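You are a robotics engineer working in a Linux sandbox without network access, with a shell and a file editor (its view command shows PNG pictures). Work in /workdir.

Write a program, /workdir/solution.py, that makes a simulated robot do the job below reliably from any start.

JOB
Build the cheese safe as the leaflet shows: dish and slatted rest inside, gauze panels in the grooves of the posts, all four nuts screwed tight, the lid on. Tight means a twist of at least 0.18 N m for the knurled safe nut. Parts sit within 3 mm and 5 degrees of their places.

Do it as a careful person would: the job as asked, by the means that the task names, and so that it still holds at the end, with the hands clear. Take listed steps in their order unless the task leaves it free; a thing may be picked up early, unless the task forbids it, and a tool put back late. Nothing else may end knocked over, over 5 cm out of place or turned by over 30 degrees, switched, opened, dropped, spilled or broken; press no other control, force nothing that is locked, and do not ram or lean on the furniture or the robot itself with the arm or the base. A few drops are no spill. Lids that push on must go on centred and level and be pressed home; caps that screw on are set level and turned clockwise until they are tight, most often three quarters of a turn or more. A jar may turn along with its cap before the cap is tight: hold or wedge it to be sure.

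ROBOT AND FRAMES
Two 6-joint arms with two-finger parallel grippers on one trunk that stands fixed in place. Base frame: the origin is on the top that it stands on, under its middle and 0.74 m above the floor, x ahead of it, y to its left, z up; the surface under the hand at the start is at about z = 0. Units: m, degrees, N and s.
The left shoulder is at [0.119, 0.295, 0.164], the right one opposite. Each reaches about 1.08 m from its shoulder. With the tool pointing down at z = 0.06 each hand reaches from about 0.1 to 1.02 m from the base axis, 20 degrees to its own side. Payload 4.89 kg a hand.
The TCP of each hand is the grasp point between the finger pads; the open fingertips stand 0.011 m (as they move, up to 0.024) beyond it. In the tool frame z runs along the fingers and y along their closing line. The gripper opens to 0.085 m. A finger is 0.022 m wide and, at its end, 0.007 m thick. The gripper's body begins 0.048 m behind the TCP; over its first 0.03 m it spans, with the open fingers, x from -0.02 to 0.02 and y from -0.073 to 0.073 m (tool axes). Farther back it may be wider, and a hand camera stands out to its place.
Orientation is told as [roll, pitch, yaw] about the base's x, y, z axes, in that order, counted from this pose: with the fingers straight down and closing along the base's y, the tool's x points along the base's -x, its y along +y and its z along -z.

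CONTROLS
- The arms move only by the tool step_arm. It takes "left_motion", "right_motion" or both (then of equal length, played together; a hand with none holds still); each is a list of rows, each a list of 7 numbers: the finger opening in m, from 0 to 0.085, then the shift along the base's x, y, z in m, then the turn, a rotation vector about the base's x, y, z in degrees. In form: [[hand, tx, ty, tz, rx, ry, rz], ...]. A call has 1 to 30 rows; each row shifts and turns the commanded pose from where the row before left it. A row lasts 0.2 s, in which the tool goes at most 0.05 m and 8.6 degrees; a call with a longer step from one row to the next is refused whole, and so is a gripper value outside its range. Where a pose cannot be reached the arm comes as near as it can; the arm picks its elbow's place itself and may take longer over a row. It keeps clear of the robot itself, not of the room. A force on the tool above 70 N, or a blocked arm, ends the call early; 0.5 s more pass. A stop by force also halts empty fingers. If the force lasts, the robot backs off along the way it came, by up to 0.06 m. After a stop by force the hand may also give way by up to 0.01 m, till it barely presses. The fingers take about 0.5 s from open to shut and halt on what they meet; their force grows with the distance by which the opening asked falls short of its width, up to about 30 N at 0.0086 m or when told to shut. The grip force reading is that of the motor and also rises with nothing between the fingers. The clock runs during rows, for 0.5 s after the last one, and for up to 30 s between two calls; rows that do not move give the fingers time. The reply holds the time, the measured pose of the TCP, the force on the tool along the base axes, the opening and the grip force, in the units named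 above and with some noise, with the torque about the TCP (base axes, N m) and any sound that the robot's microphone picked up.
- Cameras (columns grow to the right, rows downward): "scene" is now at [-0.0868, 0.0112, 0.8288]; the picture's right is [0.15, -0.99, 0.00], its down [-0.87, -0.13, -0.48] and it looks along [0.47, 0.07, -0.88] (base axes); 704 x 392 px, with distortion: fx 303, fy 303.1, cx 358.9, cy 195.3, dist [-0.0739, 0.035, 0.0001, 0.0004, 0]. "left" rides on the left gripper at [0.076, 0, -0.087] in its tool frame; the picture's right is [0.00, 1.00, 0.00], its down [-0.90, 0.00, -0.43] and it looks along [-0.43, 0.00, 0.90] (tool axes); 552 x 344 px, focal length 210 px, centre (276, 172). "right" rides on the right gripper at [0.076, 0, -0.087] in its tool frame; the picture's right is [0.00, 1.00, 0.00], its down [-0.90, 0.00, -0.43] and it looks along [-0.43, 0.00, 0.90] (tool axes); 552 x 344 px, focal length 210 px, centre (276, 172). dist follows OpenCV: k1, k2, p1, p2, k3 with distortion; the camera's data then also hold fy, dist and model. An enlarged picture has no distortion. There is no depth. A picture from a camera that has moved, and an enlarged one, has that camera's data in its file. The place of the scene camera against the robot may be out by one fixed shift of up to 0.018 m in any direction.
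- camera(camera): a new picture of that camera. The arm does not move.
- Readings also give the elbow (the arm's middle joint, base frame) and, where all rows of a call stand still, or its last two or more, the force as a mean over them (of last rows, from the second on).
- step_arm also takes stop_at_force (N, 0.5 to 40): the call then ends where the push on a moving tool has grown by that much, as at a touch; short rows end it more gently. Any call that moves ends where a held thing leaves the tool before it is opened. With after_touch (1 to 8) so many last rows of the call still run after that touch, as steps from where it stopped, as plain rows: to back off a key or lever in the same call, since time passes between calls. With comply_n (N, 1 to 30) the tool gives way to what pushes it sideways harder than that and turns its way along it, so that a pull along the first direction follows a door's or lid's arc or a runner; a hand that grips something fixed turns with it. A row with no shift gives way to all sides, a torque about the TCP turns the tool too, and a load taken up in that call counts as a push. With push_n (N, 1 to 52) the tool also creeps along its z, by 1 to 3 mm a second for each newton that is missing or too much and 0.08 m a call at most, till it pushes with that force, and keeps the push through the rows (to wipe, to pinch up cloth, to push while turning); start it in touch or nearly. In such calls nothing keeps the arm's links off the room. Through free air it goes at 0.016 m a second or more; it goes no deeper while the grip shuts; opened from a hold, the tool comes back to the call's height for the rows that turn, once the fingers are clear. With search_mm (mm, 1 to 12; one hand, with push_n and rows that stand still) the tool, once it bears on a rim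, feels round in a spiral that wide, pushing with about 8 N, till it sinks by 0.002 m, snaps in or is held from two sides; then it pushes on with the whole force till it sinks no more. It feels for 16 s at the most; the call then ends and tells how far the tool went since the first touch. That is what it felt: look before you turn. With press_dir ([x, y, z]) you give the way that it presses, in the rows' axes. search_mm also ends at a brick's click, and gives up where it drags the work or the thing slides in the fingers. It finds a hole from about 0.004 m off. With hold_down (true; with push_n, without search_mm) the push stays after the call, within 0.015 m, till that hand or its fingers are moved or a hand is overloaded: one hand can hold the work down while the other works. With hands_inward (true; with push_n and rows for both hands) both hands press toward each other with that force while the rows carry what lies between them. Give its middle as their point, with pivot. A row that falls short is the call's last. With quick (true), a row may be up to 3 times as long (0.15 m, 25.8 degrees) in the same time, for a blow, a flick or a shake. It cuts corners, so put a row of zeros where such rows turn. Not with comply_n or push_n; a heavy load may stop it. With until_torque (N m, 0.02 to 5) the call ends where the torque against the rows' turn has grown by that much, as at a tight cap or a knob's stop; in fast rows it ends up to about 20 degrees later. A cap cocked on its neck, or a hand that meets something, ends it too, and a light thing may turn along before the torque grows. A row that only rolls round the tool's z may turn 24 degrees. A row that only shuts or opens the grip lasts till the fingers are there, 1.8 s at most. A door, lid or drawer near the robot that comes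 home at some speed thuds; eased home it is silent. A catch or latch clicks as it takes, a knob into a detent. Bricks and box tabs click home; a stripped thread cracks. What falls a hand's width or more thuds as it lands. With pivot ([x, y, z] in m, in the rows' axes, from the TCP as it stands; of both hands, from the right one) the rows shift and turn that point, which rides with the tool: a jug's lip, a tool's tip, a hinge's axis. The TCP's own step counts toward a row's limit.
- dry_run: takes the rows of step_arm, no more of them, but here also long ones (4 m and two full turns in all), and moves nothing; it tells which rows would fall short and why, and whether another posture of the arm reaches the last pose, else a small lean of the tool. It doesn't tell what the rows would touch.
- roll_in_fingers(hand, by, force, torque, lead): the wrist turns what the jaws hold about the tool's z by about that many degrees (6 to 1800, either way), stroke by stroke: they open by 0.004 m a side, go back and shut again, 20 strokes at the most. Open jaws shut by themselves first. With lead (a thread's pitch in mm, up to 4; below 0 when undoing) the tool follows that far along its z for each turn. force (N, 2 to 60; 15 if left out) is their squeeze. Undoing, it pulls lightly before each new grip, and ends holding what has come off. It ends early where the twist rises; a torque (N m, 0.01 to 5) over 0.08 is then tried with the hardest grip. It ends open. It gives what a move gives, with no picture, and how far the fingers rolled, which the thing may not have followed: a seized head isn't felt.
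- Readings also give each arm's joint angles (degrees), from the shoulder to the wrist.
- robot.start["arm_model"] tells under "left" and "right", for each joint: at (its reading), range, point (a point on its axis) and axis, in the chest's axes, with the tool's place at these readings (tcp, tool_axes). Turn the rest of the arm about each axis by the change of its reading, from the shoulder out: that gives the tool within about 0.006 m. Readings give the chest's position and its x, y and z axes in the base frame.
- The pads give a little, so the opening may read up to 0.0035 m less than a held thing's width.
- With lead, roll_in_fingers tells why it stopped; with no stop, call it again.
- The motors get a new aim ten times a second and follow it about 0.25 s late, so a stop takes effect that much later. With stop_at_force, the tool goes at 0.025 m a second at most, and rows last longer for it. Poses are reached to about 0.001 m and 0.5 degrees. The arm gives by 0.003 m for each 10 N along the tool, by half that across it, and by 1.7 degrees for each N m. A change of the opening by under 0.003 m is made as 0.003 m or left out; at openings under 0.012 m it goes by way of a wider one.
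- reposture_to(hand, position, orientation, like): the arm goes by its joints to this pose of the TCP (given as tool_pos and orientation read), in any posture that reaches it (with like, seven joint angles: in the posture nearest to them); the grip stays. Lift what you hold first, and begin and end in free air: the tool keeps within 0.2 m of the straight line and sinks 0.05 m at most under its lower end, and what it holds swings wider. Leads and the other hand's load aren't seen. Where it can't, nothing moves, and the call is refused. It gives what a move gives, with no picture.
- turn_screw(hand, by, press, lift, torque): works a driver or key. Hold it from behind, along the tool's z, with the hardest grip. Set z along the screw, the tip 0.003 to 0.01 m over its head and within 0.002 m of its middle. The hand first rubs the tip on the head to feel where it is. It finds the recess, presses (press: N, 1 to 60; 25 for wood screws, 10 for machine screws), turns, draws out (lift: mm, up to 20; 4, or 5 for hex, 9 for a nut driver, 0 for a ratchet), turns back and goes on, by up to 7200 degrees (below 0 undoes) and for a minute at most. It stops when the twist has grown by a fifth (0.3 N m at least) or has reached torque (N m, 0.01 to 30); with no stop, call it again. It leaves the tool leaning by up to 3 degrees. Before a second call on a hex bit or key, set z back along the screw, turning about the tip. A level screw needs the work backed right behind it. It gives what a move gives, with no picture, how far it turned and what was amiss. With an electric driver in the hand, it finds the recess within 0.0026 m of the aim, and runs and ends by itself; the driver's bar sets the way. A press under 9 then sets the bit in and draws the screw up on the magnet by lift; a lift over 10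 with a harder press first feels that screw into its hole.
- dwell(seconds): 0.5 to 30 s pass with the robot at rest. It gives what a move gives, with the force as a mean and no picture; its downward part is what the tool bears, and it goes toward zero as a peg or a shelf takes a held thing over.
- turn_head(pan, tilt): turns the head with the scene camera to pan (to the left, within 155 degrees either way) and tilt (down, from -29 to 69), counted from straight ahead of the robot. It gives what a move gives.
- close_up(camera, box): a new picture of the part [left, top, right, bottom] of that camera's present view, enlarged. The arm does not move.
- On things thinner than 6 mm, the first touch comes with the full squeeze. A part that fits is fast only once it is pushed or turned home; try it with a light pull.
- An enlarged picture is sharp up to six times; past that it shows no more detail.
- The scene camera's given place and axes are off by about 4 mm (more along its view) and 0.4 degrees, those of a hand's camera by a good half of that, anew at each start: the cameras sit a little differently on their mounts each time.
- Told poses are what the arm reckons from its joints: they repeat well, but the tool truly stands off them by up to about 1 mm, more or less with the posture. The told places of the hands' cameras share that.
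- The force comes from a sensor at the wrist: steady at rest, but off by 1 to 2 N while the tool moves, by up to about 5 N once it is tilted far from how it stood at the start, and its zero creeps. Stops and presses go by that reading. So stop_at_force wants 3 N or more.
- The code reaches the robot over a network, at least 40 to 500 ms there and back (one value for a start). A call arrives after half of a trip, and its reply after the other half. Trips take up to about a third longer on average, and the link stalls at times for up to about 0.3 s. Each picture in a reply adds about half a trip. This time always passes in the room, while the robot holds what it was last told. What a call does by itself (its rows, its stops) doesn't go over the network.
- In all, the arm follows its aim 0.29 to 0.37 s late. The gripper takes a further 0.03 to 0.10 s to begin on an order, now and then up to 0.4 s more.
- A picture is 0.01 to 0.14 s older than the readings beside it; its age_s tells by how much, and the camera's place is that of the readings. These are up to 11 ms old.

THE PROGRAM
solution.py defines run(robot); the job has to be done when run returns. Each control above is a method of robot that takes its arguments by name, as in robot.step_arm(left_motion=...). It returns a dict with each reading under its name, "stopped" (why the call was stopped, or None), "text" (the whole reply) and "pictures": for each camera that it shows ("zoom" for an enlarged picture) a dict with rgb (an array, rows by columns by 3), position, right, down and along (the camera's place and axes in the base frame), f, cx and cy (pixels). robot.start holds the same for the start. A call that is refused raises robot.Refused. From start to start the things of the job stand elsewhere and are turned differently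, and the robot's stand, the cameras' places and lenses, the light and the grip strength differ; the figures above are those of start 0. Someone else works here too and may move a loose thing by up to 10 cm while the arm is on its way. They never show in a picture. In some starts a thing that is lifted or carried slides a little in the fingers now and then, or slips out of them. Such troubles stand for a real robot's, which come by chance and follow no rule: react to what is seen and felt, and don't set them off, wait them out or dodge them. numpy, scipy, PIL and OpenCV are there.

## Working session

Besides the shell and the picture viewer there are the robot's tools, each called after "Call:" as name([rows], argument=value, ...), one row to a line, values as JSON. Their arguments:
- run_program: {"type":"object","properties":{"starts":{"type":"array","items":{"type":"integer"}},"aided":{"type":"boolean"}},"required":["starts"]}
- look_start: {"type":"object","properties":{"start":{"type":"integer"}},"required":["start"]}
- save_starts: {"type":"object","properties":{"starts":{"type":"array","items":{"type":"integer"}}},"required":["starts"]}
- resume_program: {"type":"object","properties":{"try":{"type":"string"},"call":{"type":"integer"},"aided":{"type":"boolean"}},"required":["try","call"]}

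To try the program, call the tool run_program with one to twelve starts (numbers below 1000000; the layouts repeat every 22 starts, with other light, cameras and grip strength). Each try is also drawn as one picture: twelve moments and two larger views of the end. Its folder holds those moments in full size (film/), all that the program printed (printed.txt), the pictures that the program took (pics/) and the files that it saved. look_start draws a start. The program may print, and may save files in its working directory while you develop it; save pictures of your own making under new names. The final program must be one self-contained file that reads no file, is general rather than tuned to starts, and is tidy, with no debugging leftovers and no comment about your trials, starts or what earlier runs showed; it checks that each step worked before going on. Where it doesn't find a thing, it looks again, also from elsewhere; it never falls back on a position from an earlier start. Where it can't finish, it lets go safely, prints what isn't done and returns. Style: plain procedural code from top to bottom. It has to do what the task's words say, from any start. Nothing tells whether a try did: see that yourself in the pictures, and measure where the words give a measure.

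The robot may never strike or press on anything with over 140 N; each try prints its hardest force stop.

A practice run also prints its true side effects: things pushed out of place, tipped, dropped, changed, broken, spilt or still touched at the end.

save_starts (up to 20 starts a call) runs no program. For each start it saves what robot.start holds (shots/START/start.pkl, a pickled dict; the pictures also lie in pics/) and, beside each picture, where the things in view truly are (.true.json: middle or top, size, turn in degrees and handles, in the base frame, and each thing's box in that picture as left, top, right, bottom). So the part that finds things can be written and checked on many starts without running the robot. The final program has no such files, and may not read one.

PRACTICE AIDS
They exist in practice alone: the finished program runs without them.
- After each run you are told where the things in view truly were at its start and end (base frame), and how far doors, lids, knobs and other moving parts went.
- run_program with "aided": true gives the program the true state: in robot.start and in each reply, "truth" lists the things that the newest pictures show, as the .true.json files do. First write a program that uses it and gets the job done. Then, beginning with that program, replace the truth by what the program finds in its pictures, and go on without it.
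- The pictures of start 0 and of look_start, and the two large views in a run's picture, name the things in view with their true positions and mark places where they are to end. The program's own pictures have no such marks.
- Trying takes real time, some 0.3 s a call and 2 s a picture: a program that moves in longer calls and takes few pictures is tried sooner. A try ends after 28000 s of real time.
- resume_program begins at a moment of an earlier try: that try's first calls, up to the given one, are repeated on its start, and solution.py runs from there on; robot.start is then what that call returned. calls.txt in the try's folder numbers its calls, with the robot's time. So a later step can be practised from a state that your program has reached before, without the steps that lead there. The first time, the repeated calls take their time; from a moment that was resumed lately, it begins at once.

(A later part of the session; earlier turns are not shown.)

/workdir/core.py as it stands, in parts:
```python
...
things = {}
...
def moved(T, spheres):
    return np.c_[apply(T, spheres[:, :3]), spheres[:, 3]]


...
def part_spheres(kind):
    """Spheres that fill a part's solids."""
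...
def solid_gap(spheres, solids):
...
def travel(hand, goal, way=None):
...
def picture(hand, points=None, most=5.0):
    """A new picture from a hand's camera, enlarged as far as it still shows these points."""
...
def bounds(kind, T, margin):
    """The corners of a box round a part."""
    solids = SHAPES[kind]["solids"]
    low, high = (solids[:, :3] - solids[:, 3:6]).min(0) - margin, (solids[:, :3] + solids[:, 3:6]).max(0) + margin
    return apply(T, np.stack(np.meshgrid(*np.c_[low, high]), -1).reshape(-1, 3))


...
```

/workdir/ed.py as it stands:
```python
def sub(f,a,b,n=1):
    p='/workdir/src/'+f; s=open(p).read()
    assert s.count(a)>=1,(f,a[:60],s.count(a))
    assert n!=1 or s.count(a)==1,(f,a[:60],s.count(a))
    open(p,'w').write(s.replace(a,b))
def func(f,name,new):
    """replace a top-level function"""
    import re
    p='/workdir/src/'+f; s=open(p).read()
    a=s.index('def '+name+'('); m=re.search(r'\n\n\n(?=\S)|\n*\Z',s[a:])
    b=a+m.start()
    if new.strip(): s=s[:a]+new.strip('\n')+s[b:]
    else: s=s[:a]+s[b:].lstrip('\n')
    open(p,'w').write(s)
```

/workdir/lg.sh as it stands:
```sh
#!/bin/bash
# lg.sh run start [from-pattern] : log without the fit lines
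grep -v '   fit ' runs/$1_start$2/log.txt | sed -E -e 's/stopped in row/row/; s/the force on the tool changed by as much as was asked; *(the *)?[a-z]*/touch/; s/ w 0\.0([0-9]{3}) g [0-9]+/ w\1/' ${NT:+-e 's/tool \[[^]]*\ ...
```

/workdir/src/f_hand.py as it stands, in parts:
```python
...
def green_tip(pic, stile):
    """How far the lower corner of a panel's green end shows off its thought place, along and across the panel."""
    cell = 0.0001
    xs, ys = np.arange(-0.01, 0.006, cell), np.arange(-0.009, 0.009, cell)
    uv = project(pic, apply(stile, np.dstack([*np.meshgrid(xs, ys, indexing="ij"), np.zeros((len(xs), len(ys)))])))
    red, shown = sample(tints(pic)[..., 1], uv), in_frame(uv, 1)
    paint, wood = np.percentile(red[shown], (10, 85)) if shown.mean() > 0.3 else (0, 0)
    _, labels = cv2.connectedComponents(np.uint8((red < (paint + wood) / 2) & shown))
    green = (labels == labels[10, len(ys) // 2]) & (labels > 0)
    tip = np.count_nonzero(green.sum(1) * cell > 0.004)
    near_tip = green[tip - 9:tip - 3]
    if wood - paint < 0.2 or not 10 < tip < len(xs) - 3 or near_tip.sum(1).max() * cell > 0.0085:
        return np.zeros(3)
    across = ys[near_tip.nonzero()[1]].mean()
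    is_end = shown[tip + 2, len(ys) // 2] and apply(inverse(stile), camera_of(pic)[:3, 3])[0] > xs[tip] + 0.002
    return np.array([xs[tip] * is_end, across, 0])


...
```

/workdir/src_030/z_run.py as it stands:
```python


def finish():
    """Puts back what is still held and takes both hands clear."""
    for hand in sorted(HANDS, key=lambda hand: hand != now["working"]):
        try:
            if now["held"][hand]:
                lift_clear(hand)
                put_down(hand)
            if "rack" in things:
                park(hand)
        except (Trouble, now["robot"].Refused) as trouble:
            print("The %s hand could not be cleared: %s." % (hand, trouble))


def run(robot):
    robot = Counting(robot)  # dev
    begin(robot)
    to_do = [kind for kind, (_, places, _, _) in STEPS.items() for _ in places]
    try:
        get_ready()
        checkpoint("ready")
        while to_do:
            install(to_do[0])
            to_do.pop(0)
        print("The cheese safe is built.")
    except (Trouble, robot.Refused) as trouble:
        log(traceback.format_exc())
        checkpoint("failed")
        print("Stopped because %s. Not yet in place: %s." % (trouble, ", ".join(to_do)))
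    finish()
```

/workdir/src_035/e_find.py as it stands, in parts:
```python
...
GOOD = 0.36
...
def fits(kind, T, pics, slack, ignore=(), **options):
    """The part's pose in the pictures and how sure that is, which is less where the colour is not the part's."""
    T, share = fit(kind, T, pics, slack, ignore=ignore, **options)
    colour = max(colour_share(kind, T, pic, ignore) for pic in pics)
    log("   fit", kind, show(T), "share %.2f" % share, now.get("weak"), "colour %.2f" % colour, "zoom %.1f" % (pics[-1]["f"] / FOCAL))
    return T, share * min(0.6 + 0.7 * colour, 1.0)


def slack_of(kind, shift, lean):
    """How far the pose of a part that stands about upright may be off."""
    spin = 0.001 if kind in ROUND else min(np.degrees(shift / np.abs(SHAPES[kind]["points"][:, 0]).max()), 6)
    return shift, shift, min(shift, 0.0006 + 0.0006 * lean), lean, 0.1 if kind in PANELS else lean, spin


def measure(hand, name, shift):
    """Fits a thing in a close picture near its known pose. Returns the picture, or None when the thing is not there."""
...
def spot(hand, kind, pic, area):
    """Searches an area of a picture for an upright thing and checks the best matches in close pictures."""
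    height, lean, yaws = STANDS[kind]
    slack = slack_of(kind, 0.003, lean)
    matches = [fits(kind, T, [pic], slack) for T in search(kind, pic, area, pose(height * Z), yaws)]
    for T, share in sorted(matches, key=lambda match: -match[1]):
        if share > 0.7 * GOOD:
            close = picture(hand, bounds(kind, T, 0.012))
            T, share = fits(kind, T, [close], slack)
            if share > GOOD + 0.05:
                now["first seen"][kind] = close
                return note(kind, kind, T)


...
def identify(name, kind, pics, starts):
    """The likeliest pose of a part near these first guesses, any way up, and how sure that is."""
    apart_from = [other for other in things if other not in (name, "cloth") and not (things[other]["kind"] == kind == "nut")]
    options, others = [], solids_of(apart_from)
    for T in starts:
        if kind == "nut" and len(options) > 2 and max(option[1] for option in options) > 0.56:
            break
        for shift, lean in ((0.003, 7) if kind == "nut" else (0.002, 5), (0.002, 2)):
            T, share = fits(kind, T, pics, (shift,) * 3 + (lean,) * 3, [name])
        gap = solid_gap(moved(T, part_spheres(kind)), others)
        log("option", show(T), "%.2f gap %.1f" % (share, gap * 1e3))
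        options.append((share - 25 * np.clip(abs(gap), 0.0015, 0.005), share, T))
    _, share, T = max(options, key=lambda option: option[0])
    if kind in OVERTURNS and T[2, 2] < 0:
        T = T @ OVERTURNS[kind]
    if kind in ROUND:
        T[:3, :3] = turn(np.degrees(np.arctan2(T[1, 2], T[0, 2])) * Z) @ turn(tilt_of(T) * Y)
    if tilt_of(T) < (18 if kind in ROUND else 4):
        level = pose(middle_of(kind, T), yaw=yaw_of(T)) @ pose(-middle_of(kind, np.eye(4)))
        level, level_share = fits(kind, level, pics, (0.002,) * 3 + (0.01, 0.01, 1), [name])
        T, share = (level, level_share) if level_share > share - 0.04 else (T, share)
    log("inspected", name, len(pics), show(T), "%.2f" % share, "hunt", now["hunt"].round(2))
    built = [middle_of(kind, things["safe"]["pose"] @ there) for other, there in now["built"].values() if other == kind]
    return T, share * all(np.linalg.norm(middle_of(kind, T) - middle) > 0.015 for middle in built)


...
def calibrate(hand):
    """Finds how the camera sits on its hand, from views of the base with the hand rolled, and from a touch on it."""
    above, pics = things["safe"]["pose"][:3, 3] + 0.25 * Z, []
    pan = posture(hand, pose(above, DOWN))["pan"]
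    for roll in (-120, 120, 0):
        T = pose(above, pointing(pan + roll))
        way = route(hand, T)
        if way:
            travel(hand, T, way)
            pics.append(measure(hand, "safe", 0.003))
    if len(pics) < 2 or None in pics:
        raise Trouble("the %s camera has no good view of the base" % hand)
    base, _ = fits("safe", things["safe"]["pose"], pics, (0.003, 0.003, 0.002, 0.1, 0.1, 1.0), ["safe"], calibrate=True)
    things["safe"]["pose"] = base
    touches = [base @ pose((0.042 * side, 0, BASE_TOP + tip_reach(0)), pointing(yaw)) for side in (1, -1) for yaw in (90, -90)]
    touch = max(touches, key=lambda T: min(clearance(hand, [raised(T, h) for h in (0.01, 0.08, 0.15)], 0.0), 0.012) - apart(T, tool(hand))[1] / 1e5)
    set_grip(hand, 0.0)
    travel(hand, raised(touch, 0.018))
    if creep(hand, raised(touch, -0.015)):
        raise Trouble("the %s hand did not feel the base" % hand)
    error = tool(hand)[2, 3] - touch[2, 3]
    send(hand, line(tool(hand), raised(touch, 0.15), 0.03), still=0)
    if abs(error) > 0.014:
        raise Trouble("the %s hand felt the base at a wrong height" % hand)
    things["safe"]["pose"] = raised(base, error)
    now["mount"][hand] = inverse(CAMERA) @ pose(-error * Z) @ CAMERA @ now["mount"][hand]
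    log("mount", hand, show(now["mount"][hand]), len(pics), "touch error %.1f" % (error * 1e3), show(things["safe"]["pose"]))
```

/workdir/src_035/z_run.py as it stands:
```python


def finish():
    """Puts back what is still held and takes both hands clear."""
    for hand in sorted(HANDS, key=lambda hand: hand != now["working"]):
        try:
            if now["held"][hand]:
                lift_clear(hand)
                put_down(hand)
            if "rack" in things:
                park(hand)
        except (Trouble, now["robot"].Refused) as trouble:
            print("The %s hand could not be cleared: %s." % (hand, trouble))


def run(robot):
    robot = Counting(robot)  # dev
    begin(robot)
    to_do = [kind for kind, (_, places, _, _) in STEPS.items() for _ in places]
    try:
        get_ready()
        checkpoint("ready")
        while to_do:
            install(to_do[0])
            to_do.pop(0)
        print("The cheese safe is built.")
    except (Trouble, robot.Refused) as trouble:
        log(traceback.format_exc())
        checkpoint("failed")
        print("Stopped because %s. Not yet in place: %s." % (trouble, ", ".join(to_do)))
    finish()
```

View /workdir/v/a.png

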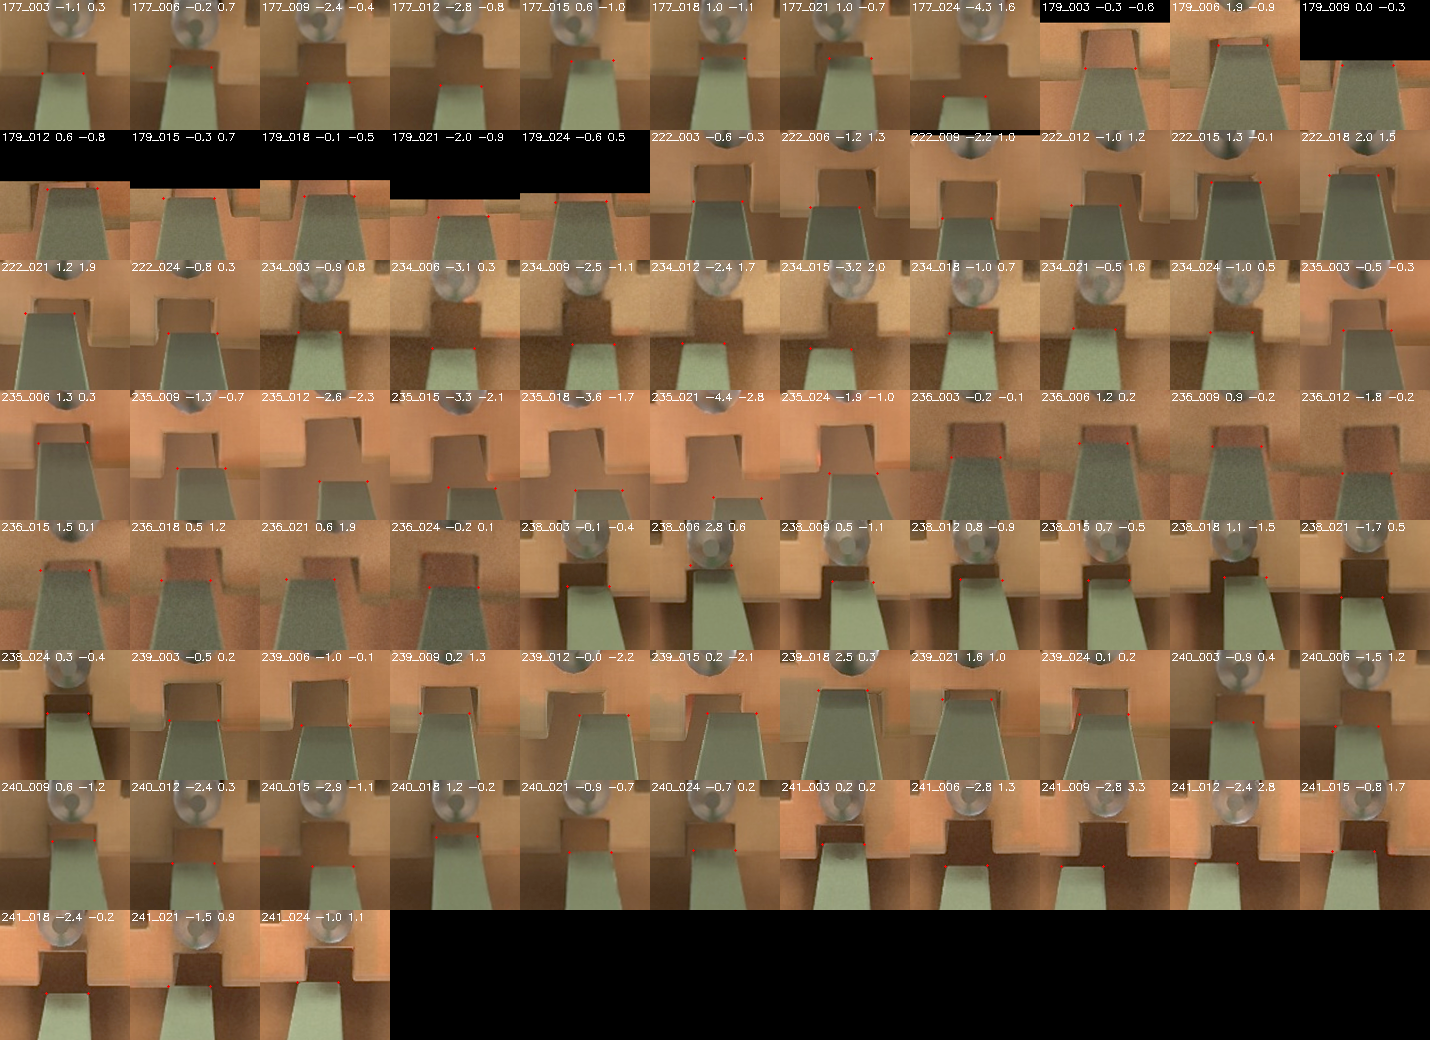

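```bash
cd /workdir && python3 - <<'E'
from ed import *
sub('f_hand.py','return np.array([xs[tip] * is_end, across, 0])','return np.array([(xs[tip] + 0.0005) * is_end, across, 0])')
E
cat runs/035_start186/log.txt | cut -c1-170 | tail -50; echo; W=170 ./lg.sh 035 233 | head -120
```

```text
 121.7    fit safe [409.6 152.4 30.3 | 179.5 4.8 -89.5] share 0.88 0.94 0.83 27 colour 1.00 zoom 1.0
 121.7 option [409.6 152.4 30.3 | 179.5 4.8 -89.5] 0.88 gap -47.5
 121.7 inspected safe 2 [409.6 152.4 30.3 | 179.5 4.8 -89.5] 0.88 hunt [0.57 0.42 0.38]
 121.7    fit safe [420.8 152.6 5.6 | 12.6 -3.5 92.7] share 0.17 0.27 0.11 820 colour 1.00 zoom 1.0
 121.7    fit safe [417.2 153.2 4.1 | 13.9 -3.0 91.9] share 0.16 0.28 0.09 822 colour 1.00 zoom 1.0
 121.7 option [417.2 153.2 4.1 | 13.9 -3.0 91.9] 0.16 gap -18.9
 121.7 inspected safe 2 [417.2 153.2 4.1 | 13.9 -3.0 91.9] 0.16 hunt [0.57 0.42 0.38]
 132.7 kept k_002_safe.pkl
 132.7    fit safe [408.9 153.1 30.5 | -178.6 4.1 -89.2] share 0.42 0.78 0.23 32 colour 1.00 zoom 1.6
 132.7    fit safe [408.8 152.7 30.5 | -177.9 4.6 -89.1] share 0.72 0.89 0.58 28 colour 1.00 zoom 1.6
 132.7 option [408.8 152.7 30.5 | -177.9 4.6 -89.1] 0.72 gap -49.2
 132.7    fit safe [411.2 152.2 6.8 | -0.9 0.6 90.3] share 0.47 0.57 0.40 728 colour 1.00 zoom 1.6
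 132.7    fit safe [411.1 152.3 6.8 | -0.9 0.6 90.3] share 0.48 0.57 0.40 728 colour 1.00 zoom 1.6
 132.7 option [411.1 152.3 6.8 | -0.9 0.6 90.3] 0.48 gap 4.6
 132.7 inspected safe 2 [408.8 152.7 30.5 | -177.9 4.6 -89.1] 0.72 hunt [0.65 0.37 0.36]
 132.7 LOCATED safe [ 0.412  0.159 -0.049] tilt 175 TRUE [([0.409, 0.151, 0.08], 90.0, 0)]
 142.5    fit safe [408.8 152.7 30.5 | -177.9 4.6 -89.1] share 0.00 0.57 0.40 728 colour 1.00 zoom 1.7
 152.1    fit safe [408.8 152.7 30.5 | -177.9 4.6 -89.1] share 0.00 0.57 0.40 728 colour 1.00 zoom 1.9
 157.6    fit safe [408.8 152.7 30.5 | -177.9 4.6 -89.1] share 0.00 0.57 0.40 728 colour 0.96 zoom 2.0
 157.6 Traceback (most recent call last):
  File "solution.py", line 1848, in prepare
    calibrate(hand)
    ~~~~~~~~~^^^^^^
  File "solution.py", line 1356, in calibrate
    raise Trouble("the %s camera has no good view of the base" % hand)
<run_path>.Trouble: the left camera has no good view of the base

During handling of the above exception, another exception occurred:

Traceback (most recent call last):
  File "solution.py", line 2022, in guarded
    try: f()
         ~^^
  File "solution.py", line 2093, in body
    start(robot); rng = RNG[0]; keep = dict(STEPS)
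    ~~~~~^^^^^^^
  File "solution.py", line 2089, in start
    get_ready(); checkpoint("ready")
    ~~~~~~~~~^^
  File "solution.py", line 1864, in get_ready
    prepare("left", ("rack", "rest"))
    ~~~~~~~^^^^^^^^^^^^^^^^^^^^^^^^^^
  File "solution.py", line 1852, in prepare
    calibrate(hand)
    ~~~~~~~~~^^^^^^
  File "solution.py", line 1356, in calibrate
    raise Trouble("the %s camera has no good view of the base" % hand)
<run_path>.Trouble: the left camera has no good view of the base

 157.6 CHECKPOINT failed call 63 wall 964 cpu 22

  46.7 STOP row 20 (right hand): touch [227.1 125.3 44.7 | 0.1 -0.1 145.4] F [-0.3, -0.1, 0.5] T [0.03, -0.05, 0.0] w000 
  48.8 mount right [-0.4 -2.5 -1.8 | -0.0 0.0 0.0] 3 touch error 0.6 [251.0 160.2 0.5 | 0.1 -0.0 55.7]
  48.8 refit frame [385.4 -184.9 18.2 | 0.2 -0.2 89.8] 0.82
  48.8 refit lid [241.7 -131.6 10.7 | -0.4 -0.3 89.9] 0.83
  48.8 drag room 0.015636355240766647
  65.5 in slot [-40.9 0.2 36.5 | 179.7 -0.0 -89.9] tool [227.9 126.4 36.9 | 0.3 -0.1 145.8] F [0.2, 0.1, 0.6] T [0.01, 0.04, -0.01] w471
 121.5 STOP row 22 (left hand): touch [410.2 192.7 44.8 | 0.1 0.2 -0.4] F [-0.2, 0.4, 0.6] T [-0.05, -0.08, 0.0] w000 
 123.8 mount left [-0.4 -1.5 0.7 | -0.0 0.1 0.1] 3 touch error -1.1 [410.1 150.7 0.6 | 0.0 -0.1 89.6]
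 123.8 refit rack [330.3 485.4 -0.6 | -0.1 0.2 -0.2] 0.65
 123.8 CHECKPOINT ready call 52 wall 849 cpu 13
 123.8 plan post 4 cost 1.08 [-4.2 0.0 117.5 | 0.0 15.0 180.0]
 136.5 at grasp post 4 True [0.5 -0.3 0.9 | 0.1 0.2 0.2] tool [225.2 383.2 124.7 | -0.2 14.9 -90.2] F [0.8, 0.4, 1.2] T [-0.1, 0.11, 0.04] w400
 137.8 closed tool [225.2 383.2 124.6 | -0.2 14.9 -90.2] F [0.4, 0.1, 0.8] T [-0.08, 0.07, 0.02] w239
 145.3 side view [0.4 -1.4 0.1 | -0.0 -0.0 -0.0] 0.75
 145.3 held post 4 [-0.6 0.4 0.0 | -0.2 -0.1 -0.0] 0.69 wide [-0.7 0.4 0.1 | -0.2 -0.1 -0.0] 0.68 
 148.2 side view [0.3 -1.4 0.0 | 0.0 -0.0 0.0] 0.76
 148.2 held post 4 [-0.0 0.4 0.1 | 0.0 0.0 0.0] 0.67 wide [-0.0 0.4 0.1 | 0.0 0.0 0.0] 0.63 
 148.2 lined up [-0.5 -0.5 158.0 | 0.1 0.4 -0.2] safe [409.4 151.0 0.8 | 0.0 -0.0 89.6]
 148.2 CHECKPOINT post 4 lined up call 70 wall 1037 cpu 15
 154.3 entry 144 radius 0.0018 True [0.8 -0.9 137.2 | -0.3 -0.2 0.3] tool [474.6 245.1 269.9 | 0.0 15.5 -0.2] F [-0.1, 0.1, 0.8] T [-0.02, -0.06, 0.01] w239
 158.8 entry 121 radius 0.0018 True [0.5 -0.4 113.8 | -0.0 -0.3 -0.3] tool [475.0 245.1 246.5 | -0.3 15.6 -0.8] F [0.3, -0.4, -0.3] T [0.06, 0.0, -0.01] w239
 167.2 entry 5 radius 0.0018 True [-0.0 -0.4 -0.9 | -0.1 0.1 -0.2] tool [474.7 245.0 131.8 | -0.2 15.2 -0.7] F [-0.1, -1.5, 3.4] T [0.18, 0.08, -0.04] w239
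 168.7 STOP row 4 (left hand): touch tool [474.7 245.0 131.8 | -0.2 15.2 -0.7] F [0.5, -1.7, 0.3] T [0.23, 0.12, -0.06] w239 
 168.7 seated [-0.0 -0.4 -0.9 | -0.1 0.1 -0.2] tool [474.7 245.0 131.8 | -0.2 15.2 -0.7] F [0.5, -1.7, 0.3] T [0.23, 0.12, -0.06] w239
 172.2 placed post 4 [0.1 0.3 -1.0 | 0.0 -0.0 -0.1] 0.74
 172.2 CHECKPOINT post 4 done call 81 wall 1253 cpu 15
 172.2 plan post 5 cost 1.64 [-0.0 -8.3 117.6 | 0.0 -28.0 90.0]
 187.9 at grasp post 5 True [0.4 0.1 0.0 | -0.2 -0.1 -0.0] tool [234.4 451.7 125.5 | 0.1 -27.8 179.7] F [0.4, -0.6, -0.4] T [0.08, 0.08, -0.04] w405
 189.2 closed tool [234.4 451.6 125.8 | 0.0 -27.3 179.7] F [0.4, -0.8, -0.1] T [0.1, 0.1, -0.06] w239
 198.9 side view [0.4 -1.1 -0.1 | 0.1 -0.0 0.0] 0.71
 198.9 held post 5 [-1.0 0.6 -0.4 | -0.3 -0.3 -0.0] 0.56 wide [-1.0 0.6 -0.5 | -0.3 -0.4 -0.0] 0.55 
 202.0 side view [0.7 -1.0 -0.2 | 0.1 0.0 0.0] 0.71
 202.0 held post 5 [0.4 -0.1 0.1 | 0.0 -0.1 -0.0] 0.55 wide [0.5 -0.1 0.1 | 0.0 -0.1 -0.0] 0.54 
 202.0 lined up [0.1 -0.4 157.6 | -0.0 -0.0 -0.1] safe [409.7 150.8 0.6 | -0.0 -0.1 89.6]
 202.0 CHECKPOINT post 5 lined up call 99 wall 1561 cpu 18
 208.2 entry 144 radius 0.0018 True [-0.8 0.2 136.8 | -0.0 -0.0 -0.1] tool [339.5 246.1 269.7 | -0.1 -27.2 -0.6] F [0.6, -0.2, 1.1] T [0.02, 0.16, 0.03] w239
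 212.7 entry 121 radius 0.0018 True [-0.2 0.3 114.2 | -0.0 -0.0 0.4] tool [339.6 245.4 247.1 | -0.1 -27.2 -0.1] F [0.8, -0.3, 1.6] T [0.03, 0.22, 0.04] w239
 220.7 STOP row 8 (left hand): touch tool [339.0 245.2 132.7 | 0.0 -27.3 -0.6] F [1.4, 0.3, 1.7] T [-0.02, 0.09, 0.01] w239 
 220.7 entry 5 radius 0.0018 False [0.2 -0.2 -0.2 | 0.1 0.0 -0.0] tool [339.0 245.2 132.7 | 0.0 -27.3 -0.6] F [1.4, 0.3, 1.7] T [-0.02, 0.09, 0.01] w239
 222.1 STOP row 3 (left hand): touch tool [339.1 245.2 132.7 | 0.0 -27.3 -0.6] F [1.6, 0.3, 2.1] T [-0.04, 0.17, 0.0] w239 
 222.1 seated [0.2 -0.1 -0.2 | 0.1 0.0 -0.0] tool [339.1 245.2 132.7 | 0.0 -27.3 -0.6] F [1.6, 0.3, 2.1] T [-0.04, 0.17, 0.0] w239
 226.0 placed post 5 [0.3 -0.4 -0.8 | -0.0 0.0 0.0] 0.64
 226.0 CHECKPOINT post 5 done call 110 wall 1802 cpu 19
 226.0 plan short 2 cost 0.16 [0.0 0.0 116.4 | 0.0 0.0 0.0]
 241.0 at grasp short 2 True [-0.4 -0.6 0.2 | -0.4 -0.4 0.2] tool [305.9 416.5 123.8 | 0.9 -0.3 89.6] F [1.3, -0.8, 0.3] T [0.11, 0.18, -0.01] w223
 242.2 closed tool [305.9 416.5 123.8 | 0.8 -0.3 89.6] F [1.6, -0.9, 0.6] T [0.1, 0.19, 0.01] w060
 249.6 SLIP short 2 tool [402.8 277.9 279.0 | 0.7 -0.2 12.6] F [0.8, -0.2, 0.7] T [0.02, 0.13, -0.01] w000 row 16 (left hand): the held thing left the tool; None
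 249.6 TROUBLE the short 2 slipped out of the fingers
 257.0 plan short 3 cost 0.10 [0.0 0.0 116.4 | 0.0 0.0 0.0]
 268.5 at grasp short 3 True [-0.3 0.6 -0.2 | -0.2 -0.1 -0.2] tool [304.3 554.5 123.9 | -0.3 0.0 89.9] F [-0.1, -0.9, 0.0] T [0.14, -0.02, 0.01] w221
 269.8 closed tool [304.3 554.7 124.1 | -0.3 0.4 89.9] F [-0.2, -0.3, 0.3] T [0.14, 0.0, 0.01] w060
 274.4 DROPPED short 3 [308.7 554.4 109.9 | -0.6 -0.0 89.7]
 274.4 TROUBLE dropped
 274.4 CHECKPOINT trouble short 3 call 135 wall 2137 cpu 22
 290.4 spots []
 290.4 kept k_001_short3.pkl
 290.4 option [224.7 554.4 90.0 | -131.1 -0.3 -90.1] 0.63 gap -13.6
 290.4 option [265.0 607.9 54.0 | -91.2 -39.0 -179.6] 0.50 gap -12.4
 290.4 inspected short 3 2 [306.8 553.9 18.3 | 48.9 -0.3 -90.1] 0.63 hunt [0.5  0.27 0.26]
 290.4 option [468.0 572.4 99.4 | 115.9 55.4 30.3] 0.24 gap 9.1
 290.4 option [448.4 510.6 131.9 | 148.9 -9.4 95.6] 0.26 gap 9.0
 290.4 inspected short 3 2 [503.0 531.3 39.9 | -31.1 -9.4 95.6] 0.26 hunt [0.5  0.27 0.26]
 290.4 option [265.3 494.3 14.3 | -83.9 -5.7 6.4] 0.28 gap -9.5
 290.4 option [202.5 542.7 23.3 | -88.7 6.2 -83.4] 0.30 gap -11.0
 290.4 inspected short 3 2 [202.5 542.7 23.3 | -88.7 6.2 -83.4] 0.30 hunt [0.5  0.27 0.26]
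 299.9 kept k_002_short3.pkl
 299.9 option [307.6 553.7 19.1 | 49.6 0.2 -90.3] 0.48 gap -13.2
 299.9 option [264.3 498.5 51.4 | -89.1 38.6 0.5] 0.44 gap -11.9
 299.9 option [224.6 553.9 89.9 | -130.5 0.2 -90.3] 0.49 gap -13.2
 299.9 inspected short 3 2 [307.5 553.7 19.1 | 49.5 0.2 -90.3] 0.49 hunt [0.5  0.28 0.23]
 299.9 LOCATED short 3 [0.266 0.554 0.055] tilt 50 TRUE [([0.266, 0.554, 0.054], -90.0, 49)]
 328.6 spots []
 328.6 kept k_003_short3.pkl
 328.6 option [264.9 608.0 53.2 | -90.1 -38.9 179.6] 0.45 gap -13.0
 328.6 option [307.3 553.6 18.6 | -49.2 -0.0 89.6] 0.62 gap -13.3
 328.6 inspected short 3 2 [307.3 553.6 18.6 | -49.2 -0.0 89.6] 0.62 hunt [0.47 0.29 0.29]
 328.6 option [263.3 495.0 23.7 | -82.5 0.3 6.9] 0.27 gap -11.4
 328.6 option [202.3 542.9 33.5 | -91.3 6.5 -83.4] 0.30 gap -10.7
 328.6 inspected short 3 2 [310.5 555.7 31.0 | 88.7 6.5 -83.4] 0.30 hunt [0.47 0.29 0.29]
 328.6 option [264.3 612.3 74.1 | -84.8 -44.6 177.3] 0.29 gap -11.7
 328.6 option [308.0 563.3 39.6 | -47.7 -5.0 84.6] 0.32 gap -9.6
 328.6 inspected short 3 2 [308.0 563.3 39.6 | -47.7 -5.0 84.6] 0.32 hunt [0.47 0.29 0.29]
 340.4 kept k_004_short3.pkl
 340.4 option [307.9 553.8 18.5 | -49.8 -0.1 89.8] 0.61 gap -13.2
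 340.4 option [265.4 498.5 49.3 | -90.0 40.0 -0.1] 0.51 gap -12.4
 340.4 option [224.6 553.9 88.9 | -130.2 0.1 -90.2] 0.61 gap -13.2
 340.4 inspected short 3 2 [307.9 553.8 18.5 | 49.8 0.1 -90.2] 0.61 hunt [0.49 0.27 0.27]
 340.4 LOCATED short 3 [0.266 0.554 0.054] tilt 50 TRUE [([0.266, 0.554, 0.054], -90.0, 49)]
 360.4 STUCK short 3 [307.9 553.8 18.5 | 49.8 0.1 -90.2]
 360.4 CHECKPOINT stuck short 3 call 186 wall 2624 cpu 56
 360.4 LEEWAY 0.004
 376.3 STUCK short 3 [307.9 553.8 18.5 | 49.8 0.1 -90.2]
 376.3 CHECKPOINT stuck short 3 call 198 wall 2694 cpu 62
 376.3 LEEWAY 0.009
 389.5 plan short 3 cost 4.93 [-63.6 0.0 82.6 | 180.0 -55.0 180.0]
 392.2 LEEWAY 0.009
 392.2 TROUBLE the left arm has no clear way
 392.2 CHECKPOINT trouble short 3 call 210 wall 2760 cpu 69
 409.9 spots []
 409.9 kept k_005_short3.pkl
 409.9 option [264.8 608.1 55.2 | 91.1 39.1 0.3] 0.46 gap -12.6
 409.9 option [224.9 554.2 90.8 | 131.1 -0.2 89.6] 0.63 gap -13.5
 409.9 inspected short 3 2 [307.0 553.9 19.1 | -48.9 -0.2 89.6] 0.63 hunt [0.49 0.28 0.26]
 409.9 option [264.8 493.5 13.8 | -81.4 28.8 4.0] 0.33 gap -13.6
 409.9 option [220.4 542.0 54.4 | -123.6 7.7 -89.4] 0.33 gap -13.6
 409.9 inspected short 3 2 [311.1 551.0 -5.4 | 56.4 7.7 -89.4] 0.33 hunt [0.49 0.28 0.26]
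 409.9 option [210.2 446.7 55.2 | 52.9 78.6 139.2] 0.16 gap -11.9
 409.9 option [222.4 493.5 114.9 | 170.9 6.9 -94.2] 0.17 gap -11.7
 409.9 inspected short 3 2 [206.1 507.6 8.1 | -9.1 6.9 -94.2] 0.17 hunt [0.49 0.28 0.26]
 421.5 kept k_006_short3.pkl
 421.5 option [307.6 553.8 18.9 | -49.5 -0.2 89.7] 0.55 gap -13.3
 421.5 option [265.4 498.7 50.1 | -90.2 40.2 -0.3] 0.43 gap -12.6
 421.5 option [224.8 554.0 89.7 | -130.5 0.2 -90.3] 0.55 gap -13.3
 421.5 inspected short 3 2 [307.6 553.8 18.9 | -49.5 -0.2 89.7] 0.55 hunt [0.48 0.29 0.22]
 421.5 LOCATED short 3 [0.266 0.554 0.054] tilt 49 TRUE [([0.266, 0.554, 0.054], -90.0, 49)]
 439.3 plan short 3 cost 4.57 [61.6 -0.0 84.0 | 180.0 -55.0 -0.0]
 442.1 LEEWAY 0.009
 442.1 TROUBLE the left arm has no clear way
 442.1 CHECKPOINT trouble short 3 call 237 wall 2963 cpu 89
 460.2 spots []
```

```bash
cd /workdir && grep -n -E "fit safe|mount|TROUBLE" runs/035_start186/log.txt | head -30 | cut -c1-150; grep -h mount runs/03[045]_start*/log.txt runs/026_start*/log.txt | awk '{print $3,$4,$5,$6}' | tr -d '[' | sort -u | awk '{n=sqrt($2^2+$3^2+$4^2); if(n>4) print $0,n}'; ls runs/035_start186/pics | head -30
```

```text
1:   5.5    fit safe [216.7 134.2 -0.4 | -0.1 0.0 81.0] share 0.59 0.66 0.52 412 colour 0.99 zoom 1.0
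2:   5.5    fit safe [219.6 133.1 -0.0 | -0.1 -0.0 79.1] share 0.31 0.41 0.24 413 colour 0.99 zoom 1.0
3:   5.5    fit safe [216.4 134.1 -0.3 | -0.1 -0.0 80.9] share 0.58 0.65 0.52 413 colour 0.99 zoom 1.0
4:   5.5    fit safe [216.6 134.0 -0.7 | -0.2 -0.1 81.0] share 0.62 0.71 0.53 413 colour 0.99 zoom 2.1
24:  23.8    fit safe [215.0 129.5 -1.7 | -0.2 -0.1 81.0] share 0.60 0.69 0.52 412 colour 1.00 zoom 1.2
25:  33.3    fit safe [207.4 127.3 -2.0 | -0.0 -0.0 81.0] share 0.57 0.68 0.48 395 colour 1.00 zoom 1.4
26:  38.9    fit safe [209.6 135.4 -2.3 | 0.0 -0.2 80.8] share 0.61 0.68 0.55 400 colour 0.99 zoom 1.2
27:  38.9    fit safe [210.6 130.7 -2.6 | 0.1 -0.2 80.9] share 0.63 0.71 0.56 1218 colour 1.00 zoom 1.2
29:  52.1 mount right [-1.6 1.0 -4.8 | 0.4 -0.3 -0.1] 3 touch error 4.0 [210.6 130.7 1.4 | 0.1 -0.2 80.9]
33:  57.1    fit safe [211.1 130.5 1.5 | 0.1 -0.2 80.9] share 0.67 0.76 0.59 363 colour 0.99 zoom 1.2
35:  89.4    fit safe [409.5 151.7 1.2 | 0.0 -0.1 89.6] share 0.72 0.78 0.66 372 colour 1.00 zoom 1.2
36:  99.6    fit safe [411.0 149.6 1.8 | 0.1 -0.1 90.0] share 0.36 0.48 0.27 413 colour 1.00 zoom 1.2
37: 109.2    fit safe [406.9 150.4 2.5 | 0.1 -0.0 90.0] share 0.37 0.49 0.29 413 colour 1.00 zoom 1.2
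38: 114.6    fit safe [411.0 152.2 5.8 | -0.1 0.0 90.2] share 0.53 0.60 0.48 411 colour 1.00 zoom 1.3
39: 114.6 TROUBLE the left camera has no good view of the base
42: 121.7    fit safe [411.1 152.1 7.0 | 0.3 -0.4 -90.0] share 0.53 0.62 0.46 824 colour 1.00 zoom 1.0
43: 121.7    fit safe [411.1 152.1 6.9 | 0.2 -0.5 -90.0] share 0.53 0.62 0.46 824 colour 1.00 zoom 1.0
45: 121.7    fit safe [411.1 152.1 7.0 | 0.0 -0.0 -89.9] share 0.55 0.62 0.49 822 colour 1.00 zoom 1.0
47: 121.7    fit safe [409.5 152.3 30.3 | 179.6 4.8 -89.5] share 0.93 0.95 0.91 26 colour 1.00 zoom 1.0
48: 121.7    fit safe [409.6 152.4 30.3 | 179.5 4.8 -89.5] share 0.88 0.94 0.83 27 colour 1.00 zoom 1.0
51: 121.7    fit safe [420.8 152.6 5.6 | 12.6 -3.5 92.7] share 0.17 0.27 0.11 820 colour 1.00 zoom 1.0
52: 121.7    fit safe [417.2 153.2 4.1 | 13.9 -3.0 91.9] share 0.16 0.28 0.09 822 colour 1.00 zoom 1.0
56: 132.7    fit safe [408.9 153.1 30.5 | -178.6 4.1 -89.2] share 0.42 0.78 0.23 32 colour 1.00 zoom 1.6
57: 132.7    fit safe [408.8 152.7 30.5 | -177.9 4.6 -89.1] share 0.72 0.89 0.58 28 colour 1.00 zoom 1.6
59: 132.7    fit safe [411.2 152.2 6.8 | -0.9 0.6 90.3] share 0.47 0.57 0.40 728 colour 1.00 zoom 1.6
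60: 132.7    fit safe [411.1 152.3 6.8 | -0.9 0.6 90.3] share 0.48 0.57 0.40 728 colour 1.00 zoom 1.6
64: 142.5    fit safe [408.8 152.7 30.5 | -177.9 4.6 -89.1] share 0.00 0.57 0.40 728 colour 1.00 zoom 1.7
65: 152.1    fit safe [408.8 152.7 30.5 | -177.9 4.6 -89.1] share 0.00 0.57 0.40 728 colour 1.00 zoom 1.9
66: 157.6    fit safe [408.8 152.7 30.5 | -177.9 4.6 -89.1] share 0.00 0.57 0.40 728 colour 0.96 zoom 2.0
left -0.2 -0.3 7.4 7.40878
left -0.4 -0.2 7.2 7.21388
left -1.7 0.3 -5.0 5.28961
left -1.9 0.3 -4.8 5.17107
left -2.3 -2.3 6.5 7.26842
left 0.2 -0.7 -4.3 4.36119
left 0.4 -0.6 -4.3 4.36005
left 1.9 -0.8 3.7 4.23556
left 2.0 -0.8 3.7 4.28135
left 3.0 -0.4 -3.7 4.78017
right -0.0 -0.4 4.9 4.9163
right -0.1 -0.1 4.6 4.60217
right -0.5 -2.2 5.8 6.22334
right -1.2 -2.7 3.6 4.65725
right -1.2 -2.7 3.7 4.73498
right -1.6 1.0 -4.8 5.15752
right -1.7 1.1 -4.8 5.20961
right 0.8 -1.2 3.9 4.15812
000_left.json
000_left.png
000_right.json
000_right.png
000_scene.json
000_scene.png
005_right.json
005_right.png
006_zoom.json
006_zoom.png
007_zoom.json
007_zoom.png
008_zoom.json
008_zoom.png
011_left.json
011_left.png
012_zoom.json
012_zoom.png
013_zoom.json
013_zoom.png
019_zoom.json
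019_zoom.png
023_zoom.json
023_zoom.png
026_zoom.json
026_zoom.png
036_zoom.json
036_zoom.png
048_zoom.json
048_zoom.png
```

```bash
cd /workdir && python3 - <<'E'
from ed import *
sub('e_find.py','''            travel(hand, T, way)
            pics.append(measure(hand, "safe", 0.003))
    if len(pics) < 2 or None in pics:
''','''            travel(hand, T, way)
            pic = picture(hand, bounds("safe", things["safe"]["pose"], 0.012))
            seen, share = fits("safe", things["safe"]["pose"], [pic], (0.004,) * 3 + (0.3, 0.3, 2.0), ["safe"])
            if share > GOOD:
                things["safe"]["pose"] = seen
                pics.append(pic)
    if len(pics) < 2:
''')
sub('e_find.py','''    slack = slack_of(kind, 0.003, lean)
    matches''','''    slack = (0.003,) * 3 + slack_of(kind, 0.003, lean)[3:]
    matches''')
sub('e_find.py','''        gap = solid_gap(moved(T, part_spheres(kind)), others)
''','''        gap = solid_gap(moved(T, part_spheres(kind)), others)
        share *= gap > -0.03
''')
E
./build.sh src/z_run.py; cat t28.py; ls runs/035_start233/cp*
```

```text
from t24 import *
import time
class R:
    def dry_run(s,**k): return {'text':'ok'}
for cp,name,rm in (('runs/034_start232/cp_221.pkl','post 4',('post 5','post 6','post 7')),('runs/034_start224/cp_347.pkl','post 5',('post 6','post 7'))):
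  for lw in LEEWAYS:
    lcp(cp); now['robot']=R(); now['leeway']=lw
    for n in rm: things.pop(n)
    t=time.time()
    places=[things['safe']['pose']@p for p in free_places('post')]
    print(cp,lw,[plan_grasp('left',name,P,r) is not None for P,r in ((places,.174),*[(spare_places(name,l),.04) for l in landings_of('post')])],time.time()-t)
lcp('runs/034_start232/cp_378.pkl'); hand='left'; places=free_places('post'); goal=aim(hand,places[1],.17)
for now['leeway'] in LEEWAYS: print(route(hand,goal) is not None, detour(hand,goal) is not None)
runs/035_start233/cp_110.pkl
runs/035_start233/cp_135.pkl
runs/035_start233/cp_186.pkl
runs/035_start233/cp_198.pkl
runs/035_start233/cp_210.pkl
runs/035_start233/cp_237.pkl
runs/035_start233/cp_264.pkl
runs/035_start233/cp_291.pkl
runs/035_start233/cp_318.pkl
runs/035_start233/cp_345.pkl
runs/035_start233/cp_372.pkl
runs/035_start233/cp_399.pkl
runs/035_start233/cp_426.pkl
runs/035_start233/cp_453.pkl
runs/035_start233/cp_480.pkl
runs/035_start233/cp_507.pkl
runs/035_start233/cp_52.pkl
runs/035_start233/cp_524.pkl
runs/035_start233/cp_70.pkl
runs/035_start233/cp_81.pkl
runs/035_start233/cp_99.pkl
```

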